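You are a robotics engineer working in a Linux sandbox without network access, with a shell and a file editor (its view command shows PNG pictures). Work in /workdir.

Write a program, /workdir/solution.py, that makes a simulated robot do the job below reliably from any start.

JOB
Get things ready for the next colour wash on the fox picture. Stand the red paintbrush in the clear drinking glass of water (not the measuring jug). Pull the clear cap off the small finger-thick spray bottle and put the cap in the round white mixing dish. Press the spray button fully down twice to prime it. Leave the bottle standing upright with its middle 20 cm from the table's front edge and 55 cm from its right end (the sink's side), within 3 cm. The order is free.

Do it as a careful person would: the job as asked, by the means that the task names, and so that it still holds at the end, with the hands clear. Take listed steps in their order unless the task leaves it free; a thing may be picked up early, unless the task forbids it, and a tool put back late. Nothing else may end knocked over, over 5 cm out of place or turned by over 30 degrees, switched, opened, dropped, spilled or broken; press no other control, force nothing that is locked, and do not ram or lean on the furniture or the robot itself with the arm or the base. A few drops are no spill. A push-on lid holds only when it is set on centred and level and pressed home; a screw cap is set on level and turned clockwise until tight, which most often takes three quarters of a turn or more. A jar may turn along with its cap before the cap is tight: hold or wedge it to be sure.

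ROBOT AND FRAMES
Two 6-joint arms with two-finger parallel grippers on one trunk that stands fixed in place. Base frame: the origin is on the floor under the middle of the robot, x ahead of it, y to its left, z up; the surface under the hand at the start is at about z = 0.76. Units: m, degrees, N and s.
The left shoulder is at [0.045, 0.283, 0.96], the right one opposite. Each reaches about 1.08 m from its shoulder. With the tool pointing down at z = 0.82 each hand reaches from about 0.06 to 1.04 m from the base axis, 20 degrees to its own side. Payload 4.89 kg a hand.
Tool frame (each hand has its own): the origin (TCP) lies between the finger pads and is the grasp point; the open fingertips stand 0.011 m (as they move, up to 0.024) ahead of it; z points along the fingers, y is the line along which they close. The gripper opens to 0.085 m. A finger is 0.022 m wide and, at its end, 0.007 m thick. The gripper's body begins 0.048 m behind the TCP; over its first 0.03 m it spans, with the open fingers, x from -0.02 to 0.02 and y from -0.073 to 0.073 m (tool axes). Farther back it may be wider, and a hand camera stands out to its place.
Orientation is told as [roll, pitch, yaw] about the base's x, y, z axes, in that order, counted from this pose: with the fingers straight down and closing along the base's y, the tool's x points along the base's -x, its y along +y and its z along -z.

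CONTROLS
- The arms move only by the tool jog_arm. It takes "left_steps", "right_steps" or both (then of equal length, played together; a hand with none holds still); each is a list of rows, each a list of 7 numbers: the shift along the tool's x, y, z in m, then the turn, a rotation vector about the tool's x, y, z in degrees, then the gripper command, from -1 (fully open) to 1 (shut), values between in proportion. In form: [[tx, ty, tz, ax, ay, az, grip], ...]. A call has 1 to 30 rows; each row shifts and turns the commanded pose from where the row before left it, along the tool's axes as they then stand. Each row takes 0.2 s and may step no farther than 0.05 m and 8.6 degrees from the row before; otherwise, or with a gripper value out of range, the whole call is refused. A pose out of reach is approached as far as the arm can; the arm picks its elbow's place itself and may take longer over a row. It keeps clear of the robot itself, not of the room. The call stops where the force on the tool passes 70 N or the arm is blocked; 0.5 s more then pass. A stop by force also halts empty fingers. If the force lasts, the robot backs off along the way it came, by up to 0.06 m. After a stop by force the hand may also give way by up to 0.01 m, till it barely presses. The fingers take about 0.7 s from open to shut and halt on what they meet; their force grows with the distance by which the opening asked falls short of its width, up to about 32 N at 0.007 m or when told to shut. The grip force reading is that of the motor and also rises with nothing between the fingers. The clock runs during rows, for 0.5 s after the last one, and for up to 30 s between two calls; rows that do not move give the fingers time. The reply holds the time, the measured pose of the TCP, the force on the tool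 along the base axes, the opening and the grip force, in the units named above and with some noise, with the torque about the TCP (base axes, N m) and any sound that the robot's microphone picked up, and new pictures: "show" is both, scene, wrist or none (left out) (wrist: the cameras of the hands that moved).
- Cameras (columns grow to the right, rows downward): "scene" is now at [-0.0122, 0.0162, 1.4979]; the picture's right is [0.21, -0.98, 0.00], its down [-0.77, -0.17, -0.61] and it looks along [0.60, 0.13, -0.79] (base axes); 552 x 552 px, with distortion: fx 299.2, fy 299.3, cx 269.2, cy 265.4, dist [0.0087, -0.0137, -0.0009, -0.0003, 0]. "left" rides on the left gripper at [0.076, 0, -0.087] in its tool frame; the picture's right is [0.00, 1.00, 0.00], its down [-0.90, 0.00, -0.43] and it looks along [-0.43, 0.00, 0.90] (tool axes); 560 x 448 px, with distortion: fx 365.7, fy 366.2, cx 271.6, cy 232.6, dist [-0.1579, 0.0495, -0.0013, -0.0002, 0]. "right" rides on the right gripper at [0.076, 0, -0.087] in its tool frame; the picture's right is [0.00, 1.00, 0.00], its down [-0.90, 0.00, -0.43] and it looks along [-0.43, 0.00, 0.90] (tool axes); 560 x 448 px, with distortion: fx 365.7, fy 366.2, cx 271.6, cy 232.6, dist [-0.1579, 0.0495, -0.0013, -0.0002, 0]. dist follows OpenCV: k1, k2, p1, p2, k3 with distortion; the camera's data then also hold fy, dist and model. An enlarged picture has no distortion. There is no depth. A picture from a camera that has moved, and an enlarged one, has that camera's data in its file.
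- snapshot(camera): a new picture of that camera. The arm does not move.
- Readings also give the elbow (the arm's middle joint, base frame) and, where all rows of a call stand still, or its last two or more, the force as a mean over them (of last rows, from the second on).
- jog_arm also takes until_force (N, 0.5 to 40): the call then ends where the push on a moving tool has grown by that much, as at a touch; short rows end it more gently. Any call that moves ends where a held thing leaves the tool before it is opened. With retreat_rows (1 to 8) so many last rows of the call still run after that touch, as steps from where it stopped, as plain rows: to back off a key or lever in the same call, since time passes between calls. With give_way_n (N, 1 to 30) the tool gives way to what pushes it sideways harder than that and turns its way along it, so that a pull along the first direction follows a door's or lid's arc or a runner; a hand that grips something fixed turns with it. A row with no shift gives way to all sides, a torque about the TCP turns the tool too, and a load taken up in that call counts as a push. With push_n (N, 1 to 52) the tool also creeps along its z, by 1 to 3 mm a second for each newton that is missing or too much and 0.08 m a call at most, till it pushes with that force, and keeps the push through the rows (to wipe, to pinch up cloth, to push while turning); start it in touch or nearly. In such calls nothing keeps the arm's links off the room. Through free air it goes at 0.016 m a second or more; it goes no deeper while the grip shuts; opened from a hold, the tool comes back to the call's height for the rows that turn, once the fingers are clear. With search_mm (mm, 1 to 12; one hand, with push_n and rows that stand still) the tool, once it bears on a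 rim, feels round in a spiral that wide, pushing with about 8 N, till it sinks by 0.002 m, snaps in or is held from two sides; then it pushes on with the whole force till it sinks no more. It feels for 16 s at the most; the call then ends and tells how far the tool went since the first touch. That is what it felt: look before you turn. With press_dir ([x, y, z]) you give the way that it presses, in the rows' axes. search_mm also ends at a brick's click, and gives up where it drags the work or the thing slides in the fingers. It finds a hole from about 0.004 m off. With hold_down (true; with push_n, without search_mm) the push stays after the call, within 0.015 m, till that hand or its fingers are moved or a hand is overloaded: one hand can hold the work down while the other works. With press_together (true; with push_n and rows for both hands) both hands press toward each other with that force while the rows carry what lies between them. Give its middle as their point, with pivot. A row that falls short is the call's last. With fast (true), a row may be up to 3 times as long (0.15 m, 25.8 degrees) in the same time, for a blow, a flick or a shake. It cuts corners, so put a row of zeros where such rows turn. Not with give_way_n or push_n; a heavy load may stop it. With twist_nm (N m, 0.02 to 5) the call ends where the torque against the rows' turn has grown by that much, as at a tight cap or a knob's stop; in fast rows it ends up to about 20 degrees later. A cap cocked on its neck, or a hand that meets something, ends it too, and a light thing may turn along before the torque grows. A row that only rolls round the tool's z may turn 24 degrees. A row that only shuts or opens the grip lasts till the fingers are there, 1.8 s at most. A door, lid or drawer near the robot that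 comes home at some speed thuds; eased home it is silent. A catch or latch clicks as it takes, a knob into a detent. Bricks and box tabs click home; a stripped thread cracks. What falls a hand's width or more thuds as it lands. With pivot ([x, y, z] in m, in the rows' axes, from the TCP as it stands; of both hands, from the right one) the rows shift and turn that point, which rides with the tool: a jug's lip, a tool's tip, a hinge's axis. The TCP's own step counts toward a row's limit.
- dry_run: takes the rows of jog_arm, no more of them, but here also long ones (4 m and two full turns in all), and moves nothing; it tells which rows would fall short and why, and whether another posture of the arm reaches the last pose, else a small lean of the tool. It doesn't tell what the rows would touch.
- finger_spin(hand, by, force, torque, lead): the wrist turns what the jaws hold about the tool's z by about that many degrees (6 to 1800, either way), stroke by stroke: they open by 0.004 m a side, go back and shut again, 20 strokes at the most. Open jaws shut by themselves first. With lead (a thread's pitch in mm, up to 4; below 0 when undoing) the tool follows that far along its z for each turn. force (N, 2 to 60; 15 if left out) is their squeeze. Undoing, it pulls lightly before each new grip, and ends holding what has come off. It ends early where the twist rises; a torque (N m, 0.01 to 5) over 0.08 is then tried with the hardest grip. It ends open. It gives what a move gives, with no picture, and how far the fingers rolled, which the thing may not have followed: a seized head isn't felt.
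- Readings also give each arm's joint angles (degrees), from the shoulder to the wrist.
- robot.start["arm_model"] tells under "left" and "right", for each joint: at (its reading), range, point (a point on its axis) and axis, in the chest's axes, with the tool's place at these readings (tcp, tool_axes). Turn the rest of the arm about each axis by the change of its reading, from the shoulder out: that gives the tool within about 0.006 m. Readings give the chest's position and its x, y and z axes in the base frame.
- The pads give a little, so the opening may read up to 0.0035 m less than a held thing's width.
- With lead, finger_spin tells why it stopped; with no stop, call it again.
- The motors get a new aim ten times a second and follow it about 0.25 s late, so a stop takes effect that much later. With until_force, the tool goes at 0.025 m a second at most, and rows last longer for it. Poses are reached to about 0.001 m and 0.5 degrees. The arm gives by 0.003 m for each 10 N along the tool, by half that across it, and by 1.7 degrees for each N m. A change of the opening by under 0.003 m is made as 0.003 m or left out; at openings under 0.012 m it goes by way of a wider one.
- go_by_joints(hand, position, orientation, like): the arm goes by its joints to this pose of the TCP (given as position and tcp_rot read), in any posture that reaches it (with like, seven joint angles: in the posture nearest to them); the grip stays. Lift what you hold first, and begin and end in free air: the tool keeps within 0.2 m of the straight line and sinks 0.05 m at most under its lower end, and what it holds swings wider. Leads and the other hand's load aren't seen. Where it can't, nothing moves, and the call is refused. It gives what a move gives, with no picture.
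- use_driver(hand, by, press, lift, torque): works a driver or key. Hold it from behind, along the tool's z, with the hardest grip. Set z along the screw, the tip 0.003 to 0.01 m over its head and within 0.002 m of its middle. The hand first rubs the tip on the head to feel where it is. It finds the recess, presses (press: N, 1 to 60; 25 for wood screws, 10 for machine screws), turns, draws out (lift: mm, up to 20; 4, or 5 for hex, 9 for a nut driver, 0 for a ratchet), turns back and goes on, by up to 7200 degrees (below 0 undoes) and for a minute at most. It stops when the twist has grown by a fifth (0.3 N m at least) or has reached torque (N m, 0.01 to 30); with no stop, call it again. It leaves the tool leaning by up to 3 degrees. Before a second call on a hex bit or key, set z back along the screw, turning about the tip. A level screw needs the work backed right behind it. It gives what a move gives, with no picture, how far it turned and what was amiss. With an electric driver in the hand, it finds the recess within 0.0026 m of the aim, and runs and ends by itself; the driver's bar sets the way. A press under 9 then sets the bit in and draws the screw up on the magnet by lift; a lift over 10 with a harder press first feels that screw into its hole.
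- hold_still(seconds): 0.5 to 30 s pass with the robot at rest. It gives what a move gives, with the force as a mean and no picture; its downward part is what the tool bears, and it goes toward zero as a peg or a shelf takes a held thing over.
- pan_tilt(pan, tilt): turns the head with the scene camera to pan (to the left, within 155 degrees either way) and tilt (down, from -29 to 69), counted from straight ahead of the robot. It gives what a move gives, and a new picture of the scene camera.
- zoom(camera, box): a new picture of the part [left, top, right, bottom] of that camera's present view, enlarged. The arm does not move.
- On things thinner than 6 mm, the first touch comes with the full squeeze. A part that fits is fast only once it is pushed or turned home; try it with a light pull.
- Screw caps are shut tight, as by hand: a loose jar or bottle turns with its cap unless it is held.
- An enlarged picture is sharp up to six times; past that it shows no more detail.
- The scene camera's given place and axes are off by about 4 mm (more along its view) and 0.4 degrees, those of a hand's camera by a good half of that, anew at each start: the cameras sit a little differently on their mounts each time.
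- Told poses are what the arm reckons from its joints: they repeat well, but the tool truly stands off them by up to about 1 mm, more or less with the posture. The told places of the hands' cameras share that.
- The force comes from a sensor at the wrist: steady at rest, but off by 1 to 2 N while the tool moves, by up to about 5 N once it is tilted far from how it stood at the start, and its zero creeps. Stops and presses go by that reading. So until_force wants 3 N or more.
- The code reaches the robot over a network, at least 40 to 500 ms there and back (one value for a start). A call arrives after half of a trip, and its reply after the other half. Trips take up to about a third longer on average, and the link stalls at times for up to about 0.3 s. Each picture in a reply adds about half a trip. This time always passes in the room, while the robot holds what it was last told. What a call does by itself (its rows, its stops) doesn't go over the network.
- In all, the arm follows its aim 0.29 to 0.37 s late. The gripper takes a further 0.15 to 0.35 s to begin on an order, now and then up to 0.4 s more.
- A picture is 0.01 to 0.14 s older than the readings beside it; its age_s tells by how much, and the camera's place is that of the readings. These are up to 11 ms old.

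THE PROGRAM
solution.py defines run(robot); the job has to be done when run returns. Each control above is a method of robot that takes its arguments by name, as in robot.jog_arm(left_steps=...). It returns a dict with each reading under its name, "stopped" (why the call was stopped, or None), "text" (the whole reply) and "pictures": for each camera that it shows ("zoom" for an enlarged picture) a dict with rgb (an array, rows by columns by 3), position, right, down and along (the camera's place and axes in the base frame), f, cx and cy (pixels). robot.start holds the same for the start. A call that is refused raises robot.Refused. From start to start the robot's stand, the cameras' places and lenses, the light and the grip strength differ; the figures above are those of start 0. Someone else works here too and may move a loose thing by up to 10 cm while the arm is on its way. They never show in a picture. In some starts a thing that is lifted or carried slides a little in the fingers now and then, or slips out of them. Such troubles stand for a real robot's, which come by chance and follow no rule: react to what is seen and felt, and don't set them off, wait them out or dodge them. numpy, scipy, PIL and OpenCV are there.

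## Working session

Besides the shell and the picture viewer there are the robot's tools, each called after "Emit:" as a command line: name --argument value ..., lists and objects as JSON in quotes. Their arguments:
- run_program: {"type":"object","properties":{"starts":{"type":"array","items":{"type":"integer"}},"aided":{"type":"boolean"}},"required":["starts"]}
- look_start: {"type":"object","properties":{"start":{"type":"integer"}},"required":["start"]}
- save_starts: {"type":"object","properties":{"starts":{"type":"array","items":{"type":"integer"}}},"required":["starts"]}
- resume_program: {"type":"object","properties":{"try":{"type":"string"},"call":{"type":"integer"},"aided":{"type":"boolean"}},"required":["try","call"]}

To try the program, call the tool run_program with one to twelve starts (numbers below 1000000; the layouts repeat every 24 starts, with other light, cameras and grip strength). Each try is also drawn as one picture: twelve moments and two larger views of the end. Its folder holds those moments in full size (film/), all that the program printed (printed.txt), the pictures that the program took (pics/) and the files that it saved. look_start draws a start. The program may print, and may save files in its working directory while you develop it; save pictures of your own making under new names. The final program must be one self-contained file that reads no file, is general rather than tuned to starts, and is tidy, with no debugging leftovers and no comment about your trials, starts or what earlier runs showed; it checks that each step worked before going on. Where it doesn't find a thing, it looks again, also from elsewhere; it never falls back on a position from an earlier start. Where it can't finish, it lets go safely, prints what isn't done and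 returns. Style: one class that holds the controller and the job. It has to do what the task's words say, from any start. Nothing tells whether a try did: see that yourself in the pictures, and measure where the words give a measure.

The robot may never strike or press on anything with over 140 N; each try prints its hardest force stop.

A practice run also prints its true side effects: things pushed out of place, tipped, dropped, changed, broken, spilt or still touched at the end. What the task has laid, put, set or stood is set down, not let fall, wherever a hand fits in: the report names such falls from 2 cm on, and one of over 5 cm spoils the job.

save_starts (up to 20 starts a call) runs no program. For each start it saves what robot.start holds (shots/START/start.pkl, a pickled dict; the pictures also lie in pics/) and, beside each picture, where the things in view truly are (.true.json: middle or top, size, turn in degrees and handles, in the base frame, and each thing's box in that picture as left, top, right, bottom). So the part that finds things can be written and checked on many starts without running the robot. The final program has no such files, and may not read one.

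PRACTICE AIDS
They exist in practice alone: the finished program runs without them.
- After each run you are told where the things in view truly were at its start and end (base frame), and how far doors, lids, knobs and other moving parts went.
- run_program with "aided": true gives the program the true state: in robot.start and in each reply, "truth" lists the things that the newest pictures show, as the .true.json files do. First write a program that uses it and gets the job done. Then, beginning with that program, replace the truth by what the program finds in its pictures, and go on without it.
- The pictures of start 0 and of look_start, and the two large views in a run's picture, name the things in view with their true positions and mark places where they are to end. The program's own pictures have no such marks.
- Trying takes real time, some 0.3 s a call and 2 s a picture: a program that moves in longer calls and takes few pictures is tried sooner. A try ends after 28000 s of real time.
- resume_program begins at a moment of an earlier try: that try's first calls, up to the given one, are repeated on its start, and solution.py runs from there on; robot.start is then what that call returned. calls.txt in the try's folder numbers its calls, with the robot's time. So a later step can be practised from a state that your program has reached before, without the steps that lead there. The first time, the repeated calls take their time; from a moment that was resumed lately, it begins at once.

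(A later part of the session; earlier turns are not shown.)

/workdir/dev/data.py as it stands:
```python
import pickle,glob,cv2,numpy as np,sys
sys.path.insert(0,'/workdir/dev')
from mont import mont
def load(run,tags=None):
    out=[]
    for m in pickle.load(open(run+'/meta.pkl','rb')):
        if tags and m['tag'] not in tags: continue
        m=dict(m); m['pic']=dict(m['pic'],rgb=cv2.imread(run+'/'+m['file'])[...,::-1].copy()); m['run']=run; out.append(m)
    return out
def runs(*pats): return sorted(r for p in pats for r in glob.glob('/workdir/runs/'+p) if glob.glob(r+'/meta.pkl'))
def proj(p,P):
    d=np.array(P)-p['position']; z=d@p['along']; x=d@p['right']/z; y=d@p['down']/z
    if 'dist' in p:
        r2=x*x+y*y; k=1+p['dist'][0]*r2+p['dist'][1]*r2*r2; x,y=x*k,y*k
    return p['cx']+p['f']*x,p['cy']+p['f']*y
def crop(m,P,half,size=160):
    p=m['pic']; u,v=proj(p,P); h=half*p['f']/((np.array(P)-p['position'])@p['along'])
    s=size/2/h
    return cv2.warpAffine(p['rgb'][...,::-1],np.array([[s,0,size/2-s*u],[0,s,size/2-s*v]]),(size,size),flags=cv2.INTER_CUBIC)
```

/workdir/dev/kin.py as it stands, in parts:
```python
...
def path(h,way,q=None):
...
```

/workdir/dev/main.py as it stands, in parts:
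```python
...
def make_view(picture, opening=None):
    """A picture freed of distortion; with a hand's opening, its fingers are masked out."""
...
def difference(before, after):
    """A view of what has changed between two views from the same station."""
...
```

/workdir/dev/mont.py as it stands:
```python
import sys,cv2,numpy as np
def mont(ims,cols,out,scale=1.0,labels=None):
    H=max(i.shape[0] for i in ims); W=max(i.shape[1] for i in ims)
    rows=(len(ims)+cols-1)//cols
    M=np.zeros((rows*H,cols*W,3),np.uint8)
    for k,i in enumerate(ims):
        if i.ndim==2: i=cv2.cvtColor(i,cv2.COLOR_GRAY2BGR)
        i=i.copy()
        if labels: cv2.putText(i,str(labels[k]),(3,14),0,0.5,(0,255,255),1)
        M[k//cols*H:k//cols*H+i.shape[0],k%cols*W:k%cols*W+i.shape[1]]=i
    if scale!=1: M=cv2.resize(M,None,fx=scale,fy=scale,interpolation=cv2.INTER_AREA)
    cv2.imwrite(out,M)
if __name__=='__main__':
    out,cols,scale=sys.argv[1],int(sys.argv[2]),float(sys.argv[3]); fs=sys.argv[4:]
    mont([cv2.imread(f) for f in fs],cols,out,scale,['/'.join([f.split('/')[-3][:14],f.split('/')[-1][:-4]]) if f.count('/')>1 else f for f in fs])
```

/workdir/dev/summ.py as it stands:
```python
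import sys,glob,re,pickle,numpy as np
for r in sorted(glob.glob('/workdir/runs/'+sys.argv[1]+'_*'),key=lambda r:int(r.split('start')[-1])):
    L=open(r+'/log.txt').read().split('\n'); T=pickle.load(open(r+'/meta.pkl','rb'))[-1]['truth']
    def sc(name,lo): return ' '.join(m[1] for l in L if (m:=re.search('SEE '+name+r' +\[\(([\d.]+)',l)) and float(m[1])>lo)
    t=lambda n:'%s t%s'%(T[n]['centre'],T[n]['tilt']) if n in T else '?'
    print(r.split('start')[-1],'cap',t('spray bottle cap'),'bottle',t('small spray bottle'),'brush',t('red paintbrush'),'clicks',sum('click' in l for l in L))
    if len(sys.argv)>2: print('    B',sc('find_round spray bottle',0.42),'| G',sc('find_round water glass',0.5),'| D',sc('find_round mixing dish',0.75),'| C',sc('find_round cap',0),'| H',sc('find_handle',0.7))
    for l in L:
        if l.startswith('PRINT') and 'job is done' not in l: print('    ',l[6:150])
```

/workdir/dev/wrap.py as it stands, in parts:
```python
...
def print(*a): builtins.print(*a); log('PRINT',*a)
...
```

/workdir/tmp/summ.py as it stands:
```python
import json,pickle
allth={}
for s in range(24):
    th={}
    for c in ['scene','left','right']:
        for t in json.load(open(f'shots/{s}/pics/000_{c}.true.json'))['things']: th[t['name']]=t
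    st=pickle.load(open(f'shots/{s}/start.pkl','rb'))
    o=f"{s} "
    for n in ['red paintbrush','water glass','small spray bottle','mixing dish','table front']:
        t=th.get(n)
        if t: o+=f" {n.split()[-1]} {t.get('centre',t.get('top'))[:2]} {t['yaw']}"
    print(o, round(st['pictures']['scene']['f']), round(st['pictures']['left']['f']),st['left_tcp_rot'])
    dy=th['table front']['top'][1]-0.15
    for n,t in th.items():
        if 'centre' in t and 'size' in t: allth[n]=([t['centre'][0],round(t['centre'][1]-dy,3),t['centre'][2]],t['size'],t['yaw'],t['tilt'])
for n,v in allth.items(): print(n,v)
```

Emit:
run_program --starts '[20,26,25,28]' --aided true

```text
start 20: the program ran to its end; ended at 359 s after 205 calls; force stops 0; side effects: none; picture: runs/019_start20/film.png
truly, at the start (base frame, m): red paintbrush middle [0.563, 0.083, 0.764], turned -57.0 degrees; water glass middle [0.79, 0.011, 0.817], turned -90.0 degrees; small spray bottle middle [0.772, -0.082, 0.798], turned -90.0 degrees; spray button middle [0.772, -0.082, 0.841], slid to -0.0 (shut 0.0, open 0.005); table front top [0.345, 0.1, 0.76], turned -90.0 degrees; clear ruler middle [0.612, 0.305, 0.761], turned -60.0 degrees; dark red felt pen middle [0.674, 0.254, 0.764], turned -146.0 degrees; painted fox card middle [0.68, 0.12, 0.76], turned -92.0 degrees; dark red pen cap middle [0.635, 0.312, 0.764], turned -146.0 degrees; blank card middle [0.585, -0.2, 0.76], turned -93.0 degrees; scarlet felt pen middle [0.674, 0.322, 0.764], turned -157.0 degrees; orange felt pen middle [0.732, 0.224, 0.764], turned 28.0 degrees; salmon felt pen middle [0.716, 0.285, 0.764], turned -145.0 degrees; salmon pen cap middle [0.677, 0.343, 0.764], turned -145.0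 degrees
truly, at the end (base frame, m): red paintbrush middle [0.563, 0.083, 0.764], turned -57.0 degrees; water glass middle [0.788, 0.009, 0.817], turned -84.0 degrees; small spray bottle middle [0.42, -0.05, 0.798], turned -90.0 degrees; spray button middle [0.42, -0.05, 0.841], slid to -0.0 (shut 0.0, open 0.005); table front top [0.345, 0.1, 0.76], turned -90.0 degrees; paper ball middle [0.53, -0.53, 0.775], turned -70.0 degrees; pencil middle [0.49, 0.43, 0.764], turned -87.0 degrees; fan rotor middle [0.748, 0.605, 0.875], turned to 0.0 degrees (shut 0.0, open 360.0); pencil sketch card middle [0.59, 0.478, 0.76], turned -86.0 degrees; sponge middle [0.7, -0.785, 0.926]; scarlet pen cap middle [0.646, 0.387, 0.764], turned -157.0 degrees; clear ruler middle [0.612, 0.305, 0.761], turned -60.0 degrees; dark red pen cap middle [0.635, 0.312, 0.764], turned -146.0 degrees; salmon pen cap middle [0.677, 0.343, 0.764], turned -145.0 degrees; scarlet felt pen middle [0.674, 0.322, 0.764], turned -157.0 degrees
truly, parts that move: spray button slides from 0 (shut) to 5 (open) mm: -0 at the start, -0 to -0 on the way, -0 at the end; fan rotor turns from 0 (shut) to 360 (open) degrees: 0 at the start, 0 to 0 on the way, 0 at the end
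FAULT cap 1 19
Trouble: the cap slipped out of the fingers.
The job is done.

start 26: the program ran to its end; ended at 270 s after 160 calls; force stops 0; side effects: none; picture: runs/019_start26/film.png
truly, at the start (base frame, m): red paintbrush middle [0.563, 0.083, 0.764], turned -57.0 degrees; water glass middle [0.79, 0.011, 0.817], turned -90.0 degrees; small spray bottle middle [0.772, -0.082, 0.798], turned -90.0 degrees; spray button middle [0.772, -0.082, 0.841], slid to -0.0 (shut 0.0, open 0.005); table front top [0.345, 0.1, 0.76], turned -90.0 degrees; red paint pan middle [0.715, -0.268, 0.766], turned -10.0 degrees; yellow paint pan middle [0.715, -0.23, 0.766], turned -50.0 degrees; blank card middle [0.585, -0.2, 0.76], turned -93.0 degrees; mixing dish middle [0.75, -0.37, 0.769], turned -90.0 degrees; green paint pan middle [0.755, -0.268, 0.766], turned 110.0 degrees; paint tin middle [0.735, -0.23, 0.766], turned -90.0 degrees; orange paint pan middle [0.715, -0.192, 0.766], turned -90.0 degrees; blue paint pan middle [0.755, -0.23, 0.766], turned 70.0 degrees; spray bottle cap middle [0.772, -0.082, 0.837], turned -90.0 degrees; brown paint pan middle [0.755, -0.192, 0.766], turned 30.0 degrees; paper ball middle [0.53, -0.53, 0.775], turned -70.0 degrees
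truly, at the end (base frame, m): red paintbrush middle [0.563, 0.083, 0.764], turned -57.0 degrees; water glass middle [0.79, 0.011, 0.817], turned -90.0 degrees; small spray bottle middle [0.424, -0.049, 0.798], turned -90.0 degrees; spray button middle [0.424, -0.049, 0.841], slid to -0.0 (shut 0.0, open 0.005); table front top [0.345, 0.1, 0.76], turned -90.0 degrees; paper ball middle [0.53, -0.53, 0.775], turned -70.0 degrees; pencil middle [0.49, 0.43, 0.764], turned -87.0 degrees; pencil sketch card middle [0.59, 0.478, 0.76], turned -86.0 degrees; fan rotor middle [0.748, 0.605, 0.875], turned to 0.0 degrees (shut 0.0, open 360.0); sponge middle [0.7, -0.785, 0.926]; scarlet pen cap middle [0.646, 0.387, 0.764], turned -157.0 degrees; clear ruler middle [0.612, 0.305, 0.761], turned -60.0 degrees; dark red pen cap middle [0.635, 0.312, 0.764], turned -146.0 degrees; salmon pen cap middle [0.677, 0.343, 0.764], turned -145.0 degrees; scarlet felt pen middle [0.674, 0.322, 0.764], turned -157.0 degrees
truly, parts that move: spray button slides from 0 (shut) to 5 (open) mm: -0 at the start, -0 to -0 on the way, -0 at the end; fan rotor turns from 0 (shut) to 360 (open) degrees: 0 at the start, 0 to 0 on the way, 0 at the end
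FAULT cap 11 19
Trouble: the cap slipped out of the fingers.
The job is done.

start 25: the program ran to its end; ended at 252 s after 161 calls; force stops 0; side effects: none; picture: runs/019_start25/film.png
truly, at the start (base frame, m): red paintbrush middle [0.563, 0.033, 0.764], turned -57.0 degrees; water glass middle [0.79, -0.039, 0.817], turned -90.0 degrees; small spray bottle middle [0.772, -0.132, 0.798], turned -90.0 degrees; spray button middle [0.772, -0.132, 0.841], slid to -0.0 (shut 0.0, open 0.005); table front top [0.345, 0.05, 0.76], turned -90.0 degrees; blank card middle [0.585, -0.25, 0.76], turned -93.0 degrees; clear ruler middle [0.612, 0.255, 0.761], turned -60.0 degrees; dark red felt pen middle [0.674, 0.204, 0.764], turned -146.0 degrees; red paint pan middle [0.715, -0.318, 0.766], turned -10.0 degrees; dark red pen cap middle [0.635, 0.262, 0.764], turned -146.0 degrees; yellow paint pan middle [0.715, -0.28, 0.766], turned -50.0 degrees; painted fox card middle [0.68, 0.07, 0.76], turned -92.0 degrees; scarlet felt pen middle [0.673, 0.272, 0.764], turned -157.0 degrees; orange paint pan middle [0.715, -0.242, 0.766], turned -90.0 degrees; paint tin middle [0.735, -0.28, 0.766], turned -90.0 degrees; orange felt pen middle [0.732, 0.174, 0.764], turned 28.0 degrees
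truly, at the end (base frame, m): red paintbrush middle [0.563, 0.033, 0.764], turned -57.0 degrees; water glass middle [0.79, -0.039, 0.817], turned -90.0 degrees; small spray bottle middle [0.423, -0.101, 0.798], turned -90.0 degrees; spray button middle [0.423, -0.101, 0.841], slid to -0.0 (shut 0.0, open 0.005); table front top [0.345, 0.05, 0.76], turned -90.0 degrees; paper ball middle [0.53, -0.58, 0.775], turned -70.0 degrees; fan rotor middle [0.748, 0.555, 0.875], turned to 0.0 degrees (shut 0.0, open 360.0); pencil middle [0.49, 0.38, 0.764], turned -87.0 degrees; pencil sketch card middle [0.59, 0.428, 0.76], turned -86.0 degrees; scarlet pen cap middle [0.646, 0.337, 0.764], turned -157.0 degrees; sponge middle [0.7, -0.835, 0.926]; fan switch middle [0.734, 0.537, 0.788], slid to 0.0 (shut 0.0, open 0.012); dark red pen cap middle [0.635, 0.262, 0.764], turned -146.0 degrees; clear ruler middle [0.612, 0.255, 0.761], turned -60.0 degrees
truly, parts that move: spray button slides from 0 (shut) to 5 (open) mm: -0 at the start, -0 to -0 on the way, -0 at the end; fan rotor turns from 0 (shut) to 360 (open) degrees: 0 at the start, 0 to 0 on the way, 0 at the end; fan switch slides from 0 (shut) to 12 (open) mm: 0 at the start, 0 to 0 on the way, 0 at the end
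FAULT cap 5 19
Trouble: the cap slipped out of the fingers.
The job is done.

start 28: the program ran to its end; ended at 582 s after 324 calls; force stops 0; side effects: atomiser/cap tipped; picture: runs/019_start28/film.png
truly, at the start (base frame, m): red paintbrush middle [0.563, 0.034, 0.764], turned -57.0 degrees; water glass middle [0.79, -0.039, 0.817], turned -90.0 degrees; small spray bottle middle [0.772, -0.132, 0.798], turned -90.0 degrees; spray button middle [0.772, -0.132, 0.841], slid to -0.0 (shut 0.0, open 0.005); table front top [0.345, 0.05, 0.76], turned -90.0 degrees; clear ruler middle [0.612, 0.255, 0.761], turned -60.0 degrees; dark red pen cap middle [0.635, 0.262, 0.764], turned -146.0 degrees; dark red felt pen middle [0.673, 0.204, 0.764], turned -146.0 degrees; scarlet felt pen middle [0.673, 0.273, 0.764], turned -157.0 degrees; salmon pen cap middle [0.677, 0.293, 0.764], turned -145.0 degrees; painted fox card middle [0.68, 0.07, 0.76], turned -92.0 degrees; orange felt pen middle [0.732, 0.174, 0.764], turned 28.0 degrees; salmon felt pen middle [0.716, 0.235, 0.764], turned -145.0 degrees; scarlet pen cap middle [0.646, 0.337, 0.764], turned -157.0 degrees; pencil middle [0.49, 0.38, 0.764], turned -87.0 degrees; blank card middle [0.585, -0.25, 0.76], turned -93.0 degrees
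truly, at the end (base frame, m): red paintbrush middle [0.563, 0.034, 0.764], turned -57.0 degrees; water glass middle [0.79, -0.039, 0.817], turned -90.0 degrees; small spray bottle middle [0.416, -0.101, 0.798], turned -90.0 degrees; spray button middle [0.416, -0.101, 0.841], slid to -0.0 (shut 0.0, open 0.005); table front top [0.345, 0.05, 0.76], turned -90.0 degrees; paper ball middle [0.53, -0.58, 0.775], turned -70.0 degrees; fan rotor middle [0.748, 0.555, 0.875], turned to 0.0 degrees (shut 0.0, open 360.0); pencil middle [0.49, 0.38, 0.764], turned -87.0 degrees; spray bottle cap middle [0.387, -0.458, 0.77], turned 0.0 degrees; pencil sketch card middle [0.59, 0.428, 0.76], turned -86.0 degrees; scarlet pen cap middle [0.646, 0.337, 0.764], turned -157.0 degrees; sponge middle [0.7, -0.835, 0.926]; fan switch middle [0.734, 0.537, 0.788], slid to 0.0 (shut 0.0, open 0.012)
truly, parts that move: spray button slides from 0 (shut) to 5 (open) mm: -0 at the start, -0 to -0 on the way, -0 at the end; fan rotor turns from 0 (shut) to 360 (open) degrees: 0 at the start, 0 to 0 on the way, 0 at the end; fan switch slides from 0 (shut) to 12 (open) mm: 0 at the start, 0 to 0 on the way, 0 at the end
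Trouble: the cap slipped out of the fingers.
FAULT cap 10 18
Trouble: the cap slipped out of the fingers.
Trouble: the cap slipped out of the fingers.
Trouble: the cap slipped out of the fingers.
Not done: putting the cap in the dish.
```

```bash
cd /workdir; python3 dev/summ.py 019; grep -h -E "SEE (find_round cap|open_end)" runs/019_*/log.txt | cut -c1-220
```

```text
20 cap [0.752, -0.368, 0.777] t0 bottle [0.42, -0.05, 0.798] t0 brush [0.563, 0.083, 0.764] t91 clicks 0
     FAULT cap 1 19
     Trouble: the cap slipped out of the fingers.
25 cap [0.753, -0.42, 0.777] t0 bottle [0.423, -0.101, 0.798] t0 brush [0.563, 0.033, 0.764] t91 clicks 0
     FAULT cap 5 19
     Trouble: the cap slipped out of the fingers.
26 cap [0.752, -0.371, 0.777] t0 bottle [0.424, -0.049, 0.798] t0 brush [0.563, 0.083, 0.764] t91 clicks 0
     FAULT cap 11 19
     Trouble: the cap slipped out of the fingers.
28 cap [0.387, -0.458, 0.77] t90 bottle [0.416, -0.101, 0.798] t0 brush [0.563, 0.034, 0.764] t91 clicks 0
     Trouble: the cap slipped out of the fingers.
     FAULT cap 10 18
     Trouble: the cap slipped out of the fingers.
     Trouble: the cap slipped out of the fingers.
     Trouble: the cap slipped out of the fingers.
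     Not done: putting the cap in the dish.
   SEE find_round cap [(0.26, [0.7632, 0.0932, 0.76], [0.0, 1.0, 0.0]), (0.26, [0.4777, -0.1208, 0.76], [1.0, 0.0, 0.0]), (0.24, [0.7657, 0.1367, 0.76], [-0.98, 0.17, 0.0])] 5.7s
   SEE open_end_down  True 0.0s
   SEE find_round cap [(0.19, [0.7525, -0.366, 0.765], [0.0, 0.0, 1.0])] 0.1s
   SEE find_round cap [(0.14, [0.7705, -0.3455, 0.765], [-0.98, 0.17, 0.0])] 0.4s
   SEE find_round cap [(0.41, [0.5523, -0.2176, 0.76], [0.0, 0.0, 1.0]), (0.18, [0.6678, -0.5076, 0.76], [0.0, 0.0, 1.0]), (0.14, [0.5693, -0.2236, 0.76], [-0.94, 0.34, 0.0])] 1.8s
   SEE open_end_down  True 0.0s
   SEE find_round cap [(0.4, [0.7565, -0.418, 0.765], [0.0, 0.0, 1.0])] 0.1s
   SEE find_round cap [(0.25, [0.753, -0.4175, 0.765], [0.98, 0.17, 0.0])] 0.3s
   SEE find_round cap [(0.22, [0.6387, -0.2437, 0.76], [0.0, 0.0, 1.0]), (0.19, [0.6182, -0.2452, 0.76], [0.98, 0.17, 0.0]), (0.13, [0.8732, -0.4642, 0.76], [0.0, 1.0, 0.0])] 1.3s
   SEE open_end_down  True 0.0s
   SEE find_round cap [(0.26, [0.756, -0.3695, 0.765], [0.0, 0.0, 1.0])] 0.0s
   SEE find_round cap [(0.17, [0.7475, -0.3715, 0.765], [0.98, 0.17, 0.0])] 0.3s
   SEE find_round cap [(0.37, [0.4666, -0.1788, 0.76], [0.0, 1.0, 0.0]), (0.27, [0.4446, -0.1848, 0.76], [1.0, 0.0, 0.0]), (0.24, [0.7861, -0.2903, 0.76], [1.0, 0.0, 0.0])] 5.3s
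   SEE open_end_down  True 0.0s
   SEE find_round cap [(0.49, [0.6187, -0.3587, 0.76], [0.5, 0.87, 0.0]), (0.24, [0.8662, -0.5012, 0.76], [0.0, 0.0, 1.0]), (0.22, [1.0097, -0.3432, 0.76], [-0.98, 0.17, 0.0])] 4.3s
   SEE find_round cap [(0.39, [0.3967, -0.3582, 0.76], [0.0, 1.0, 0.0]), (0.24, [0.6812, -0.2887, 0.76], [1.0, 0.0, 0.0]), (0.22, [0.4147, -0.3537, 0.76], [1.0, 0.0, 0.0])] 4.9s
   SEE open_end_down  False 0.0s
```

```bash
cd /workdir; grep -v PIC runs/019_start28/log.txt | grep -E "slipped|FAULT|left the|thud|jaws<grasp|feel<|quarter|open_end|PRINT|pull_cap<move_cap$" | grep -v "travel<" | sed -e 's/stopped in row/ROW/; s/(right hand): the force on the to//; s/<recover_cap<move_cap//' | cut -c1-170 | tail -n +5 | head -70
```

```text
65 t94 l 1 [0.5002, 0.4498, 1.1494] [-0.2, -0.2, 89.9] F [0.1, 0.5, 0.0] w 0.0604   jaws<hold_bottle<pull_cap<move_cap
66 t99 l 25 [0.4183, 0.0484, 0.9332] [0.4, -44.8, -90.3] F [-0.3, 1.0, -1.0] w 0.0604   move<hold_bottle<pull_cap<move_cap
67 t100 l 1 [0.4171, 0.0476, 0.9362] [0.3, -44.9, -90.2] F [-0.7, 1.3, -1.6] w 0.0604   move<hold_bottle<pull_cap<move_cap
68 t103 l 11 [0.4163, -0.0941, 0.7949] [0.3, -44.9, -90.2] F [-0.7, 1.0, -0.8] w 0.0604   move<hold_bottle<pull_cap<move_cap
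69 t105 l 1 [0.4166, -0.0939, 0.795] [0.3, -44.9, -90.2] F [-0.9, 1.2, -0.6] w 0.0196   jaws<hold_bottle<pull_cap<move_cap
70 t106 r 1 [0.4176, -0.0993, 0.9004] [0.1, 0.1, 90.0] F [0.6, 0.4, 0.1] w 0.0499   move<pull_cap<move_cap
71 t109 r 10 [0.4173, -0.0993, 0.8524] [0.1, 0.1, 90.0] F [0.2, 0.3, 0.3] w 0.0499   feel<pull_cap<move_cap
72 t111 r 1 [0.4172, -0.0993, 0.8525] [0.4, 0.1, 90.0] F [-2.3, 0.3, 0.6] w 0.0192   jaws<grasp<pull_cap<move_cap
73 t116 r 19 [0.4175, -0.0995, 0.8885] [0.2, 0.1, 90.0] F [0.0, -0.2, -0.6] w 0.0192 pop  pull_cap<move_cap
74 t117 r 4 [0.468, -0.1484, 0.8882] [0.2, 0.1, 90.1] F [-0.5, 0.2, -0.1] w 0.0192   move<pull_cap<move_cap
PRINT Trouble: the cap slipped out of the fingers.
114 t193 r 12 [0.4679, -0.1787, 0.7825] [0.0, -0.2, 90.1] F [0.0, 0.2, 1.7] w 0.0415  ROW 12 (right hand): the force on the t feel<pick<fetch
116 t196 r 1 [0.4668, -0.1788, 0.7863] [0.1, -0.2, 90.1] F [-0.4, -0.1, -0.3] w 0.0192   jaws<grasp<pick<fetch
119 t204 r 11 [0.3966, -0.3492, 0.7861] [0.0, 0.1, 90.1] F [-0.2, 0.0, 0.8] w 0.0192  ROW 9  feel<lower<carry<fetch
124 t214 r 12 [0.3986, -0.3502, 0.7825] [-0.1, 0.0, -0.2] F [-0.2, -0.4, 2.0] w 0.0413  ROW 12 (right hand): the force on the t feel<pick
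126 t218 r 1 [0.3978, -0.3501, 0.7862] [-0.1, 0.0, -0.2] F [-0.7, -0.3, 0.5] w 0.0248   jaws<grasp<pick
129 t224 r 14 [0.3963, -0.3656, 0.8364] [-0.2, -45.3, 90.0] F [0.6, 1.0, 0.6] w 0.0468   move<quarter_turn
130 t226 r 6 [0.3969, -0.3663, 0.7859] [-0.1, -45.3, 89.8] F [0.3, 1.3, 1.4] w 0.0468   move<quarter_turn
131 t228 r 1 [0.3968, -0.3662, 0.786] [-0.1, -45.2, 90.4] F [0.2, 1.0, 1.3] w 0.0192   jaws<grasp<quarter_turn
132 t230 r 3 [0.3967, -0.3659, 0.8082] [-0.1, -45.2, 90.3] F [0.3, 0.7, 0.3] w 0.0192   move<quarter_turn
133 t233 r 13 [0.3968, -0.3327, 0.809] [0.0, 45.0, 89.9] F [-0.3, -1.2, 0.4] w 0.0192   move<quarter_turn
134 t235 r 9 [0.3967, -0.3324, 0.7909] [0.1, 45.0, 89.9] F [-0.1, -0.9, 1.3] w 0.0192  ROW 6  feel<lower<quarter_turn
135 t236 r 1 [0.3967, -0.3323, 0.7909] [0.1, 44.9, 89.9] F [-0.3, -0.8, 0.2] w 0.0415   jaws<release<quarter_turn
136 t238 r 5 [0.3963, -0.2758, 0.8478] [-0.1, 45.0, 89.9] F [0.1, -1.2, -0.5] w 0.0415   release<quarter_turn
139 t246 r 12 [0.3975, -0.3496, 0.7826] [0.1, -0.1, 0.1] F [0.2, 0.1, 1.9] w 0.0415  ROW 12 (right hand): the force on the t feel<pick
141 t249 r 1 [0.3973, -0.3496, 0.7866] [0.2, -0.1, 0.1] F [0.2, 0.0, 0.0] w 0.0192   jaws<grasp<pick
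146 t259 r 12 [0.3976, -0.3496, 0.7825] [0.2, -0.1, 89.8] F [0.1, 0.5, 1.3] w 0.0415  ROW 12 (right hand): the force on the t feel<pick
148 t262 r 1 [0.3972, -0.3495, 0.7866] [-0.3, -0.2, 90.3] F [-0.3, 0.3, -0.3] w 0.0192   jaws<grasp<pick
   SEE open_end_down  True 0.0s
PRINT FAULT cap 10 18
PRINT Trouble: the cap slipped out of the fingers.
194 t340 r 12 [0.6182, -0.3585, 0.7824] [0.2, 0.0, 60.2] F [0.1, 0.5, 1.9] w 0.0415  ROW 12 (right hand): the force on the t feel<pick<fetch
196 t343 r 1 [0.618, -0.3584, 0.7866] [-0.2, -0.3, 60.1] F [-0.1, 0.2, 0.1] w 0.0192   jaws<grasp<pick<fetch
199 t351 r 11 [0.3982, -0.348, 0.7864] [-0.1, -0.2, 89.8] F [0.2, -0.2, 0.3] w 0.0192  ROW 9  feel<lower<carry<fetch
204 t362 r 12 [0.3981, -0.349, 0.7823] [-0.2, 0.0, 0.1] F [0.5, 0.2, 0.8] w 0.0415  ROW 12 (right hand): the force on the t feel<pick
206 t365 r 1 [0.3976, -0.3486, 0.7871] [-0.3, 0.0, 0.1] F [0.0, 0.2, -0.3] w 0.0248   jaws<grasp<pick
209 t372 r 14 [0.3964, -0.3663, 0.8368] [0.3, -45.1, 89.7] F [0.5, 1.4, 0.8] w 0.0468   move<quarter_turn
210 t374 r 6 [0.3971, -0.3666, 0.786] [0.3, -45.1, 89.6] F [0.6, 0.8, 1.1] w 0.0468   move<quarter_turn
211 t375 r 1 [0.397, -0.3666, 0.786] [0.3, -45.1, 89.6] F [0.6, 1.4, 1.3] w 0.0192   jaws<grasp<quarter_turn
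212 t377 r 3 [0.3967, -0.3664, 0.8085] [0.3, -45.1, 89.6] F [0.3, 1.1, 0.3] w 0.0192   move<quarter_turn
213 t379 r 13 [0.3967, -0.3522, 0.8087] [0.2, -5.7, 89.7] F [0.0, -0.2, 0.1] w 0.0161  ROW 6 (right hand): the held thing left move<quarter_turn
PRINT Trouble: the cap slipped out of the fingers.
251 t441 r 12 [0.3968, -0.3578, 0.7825] [0.0, -0.1, 89.8] F [-0.1, 0.4, 1.0] w 0.0413  ROW 12 (right hand): the force on the t feel<pick<fetch
253 t444 r 1 [0.3969, -0.358, 0.7865] [0.0, -0.1, 89.8] F [-0.2, 0.1, 0.2] w 0.0192   jaws<grasp<pick<fetch
256 t450 r 11 [0.3876, -0.439, 0.7863] [0.0, 0.1, 90.3] F [-0.3, 0.1, 0.8] w 0.0192  ROW 9  feel<lower<carry<fetch
261 t460 r 12 [0.3876, -0.4396, 0.7823] [0.1, 0.0, -0.2] F [0.6, 0.6, 1.2] w 0.0413  ROW 12 (right hand): the force on the t feel<pick
263 t463 r 1 [0.388, -0.4394, 0.7864] [0.1, 0.0, -0.2] F [-0.4, 0.0, 0.2] w 0.0248   jaws<grasp<pick
266 t471 r 14 [0.3873, -0.4559, 0.8363] [-0.1, -45.2, 90.2] F [0.7, 1.3, 0.5] w 0.0468   move<quarter_turn
267 t473 r 6 [0.3868, -0.456, 0.7868] [-0.1, -45.2, 90.2] F [0.7, 1.3, 1.6] w 0.0468   move<quarter_turn
268 t475 r 1 [0.3868, -0.4559, 0.7868] [-0.1, -45.2, 90.2] F [0.4, 1.1, 1.7] w 0.0192   jaws<grasp<quarter_turn
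269 t476 r 3 [0.3866, -0.4555, 0.8092] [-0.1, -45.2, 90.2] F [0.4, 1.4, 0.2] w 0.0192   move<quarter_turn
270 t480 r 13 [0.3866, -0.4215, 0.8094] [0.0, 45.1, 89.8] F [-0.5, -1.3, 0.4] w 0.0192   move<quarter_turn
271 t482 r 9 [0.3871, -0.4215, 0.7889] [0.0, 45.1, 89.8] F [0.2, -1.0, 1.1] w 0.0192  ROW 7  feel<lower<quarter_turn
272 t483 r 1 [0.387, -0.4215, 0.7889] [0.0, 45.1, 89.9] F [-0.2, -1.3, 0.4] w 0.0413   jaws<release<quarter_turn
273 t485 r 5 [0.3867, -0.3653, 0.8454] [0.0, 45.1, 89.9] F [-0.3, -1.6, -0.3] w 0.0413   release<quarter_turn
276 t493 r 12 [0.3869, -0.4402, 0.7825] [0.1, 0.0, 0.5] F [0.5, 0.7, 1.4] w 0.0415  ROW 12 (right hand): the force on the t feel<pick
278 t496 r 1 [0.3869, -0.44, 0.7864] [0.2, 0.0, 0.0] F [0.1, 0.3, 0.6] w 0.0192   jaws<grasp<pick
283 t506 r 12 [0.3879, -0.4387, 0.7823] [0.0, -0.1, 89.8] F [0.3, 0.5, 1.8] w 0.0413  ROW 12 (right hand): the force on the t feel<pick
285 t509 r 1 [0.3877, -0.4387, 0.7864] [-0.1, -0.1, 89.8] F [-0.1, 0.6, -0.3] w 0.0192   jaws<grasp<pick
   SEE open_end_down  False 0.0s
290 t515 r 13 [0.3874, -0.4388, 0.7862] [-0.1, -0.1, 89.8] F [0.0, 0.5, 0.7] w 0.0192  ROW 11 (right hand): the force on the t feel<lower
293 t519 r 6 [0.3875, -0.4569, 0.8394] [-0.3, -45.0, 90.3] F [0.4, 1.0, 0.8] w 0.0413   move<quarter_turn
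294 t522 r 6 [0.3875, -0.4567, 0.7896] [-0.2, -45.0, 90.3] F [0.7, 1.3, 1.4] w 0.0413   move<quarter_turn
295 t523 r 1 [0.3874, -0.4566, 0.7895] [-0.2, -45.0, 90.3] F [0.2, 1.4, 1.5] w 0.0192   jaws<grasp<quarter_turn
296 t525 r 3 [0.3873, -0.4566, 0.8121] [-0.2, -45.0, 90.3] F [0.2, 1.2, 0.1] w 0.0192   move<quarter_turn
297 t528 r 13 [0.3879, -0.4223, 0.8059] [-0.3, 45.1, 90.0] F [-0.6, -0.9, 0.2] w 0.0192   move<quarter_turn
298 t530 r 9 [0.3876, -0.4224, 0.7862] [-0.3, 45.0, 89.9] F [-0.1, -0.6, 1.1] w 0.0192  ROW 7  feel<lower<quarter_turn
299 t532 r 1 [0.3875, -0.4224, 0.7862] [-0.2, 45.0, 90.0] F [-0.4, -0.2, 0.3] w 0.0413   jaws<release<quarter_turn
300 t534 r 5 [0.387, -0.3659, 0.8424] [0.4, 45.1, 90.5] F [0.3, -0.9, -0.1] w 0.0413   release<quarter_turn
303 t542 r 12 [0.3874, -0.4399, 0.7825] [-0.3, 0.3, 0.1] F [0.4, 0.1, 1.5] w 0.0413  ROW 12 (right hand): the force on the t feel<pick
```

```bash
cd /workdir; cat > tmp/t15.py <<'E'
import sys,time; sys.path.insert(0,'dev')
from data import load,runs,mont
from main import *
V=lambda m:make_view(m['pic'],None if m['cam']=='scene' or m['zoom'] else m['width'][m['cam']])
ims=[]
for r in runs(sys.argv[1]):
    ms=load(r); D=[m for m in ms if 'locate<pull_cap' in m['tag']][-2:]; P=[m for m in ms if m['tag']=='look<look_down<pull_cap<move_cap']
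    B=[m for m in ms if 'changes<recover_cap' in m['tag']][:7]
    print(r,len(P),len(B),B[-1]['truth']['spray bottle cap'])
    for a,b in zip(P+D,B):
        v=difference(V(a),V(b)); ims.append((128+400*v.tone).clip(0,255).astype(np.uint8)[:380])
    ims.append(B[3]['pic']['rgb'][:380,:,::-1])
mont(ims,4,'tmp/m.png',0.52)
E
python3 tmp/t15.py '019_start2[06]'
```

```text
/workdir/runs/019_start20 5 7 {'name': 'spray bottle cap', 'centre': [0.479, -0.123, 0.77], 'size': [0.019, 0.019, 0.025], 'yaw': -90.0, 'tilt': 90, 'foot_top_z': [0.76, 0.779]}
/workdir/runs/019_start26 5 7 {'name': 'spray bottle cap', 'centre': [0.636, -0.244, 0.773], 'size': [0.019, 0.019, 0.025], 'yaw': -91.0, 'tilt': 0, 'foot_top_z': [0.76, 0.785]}
```

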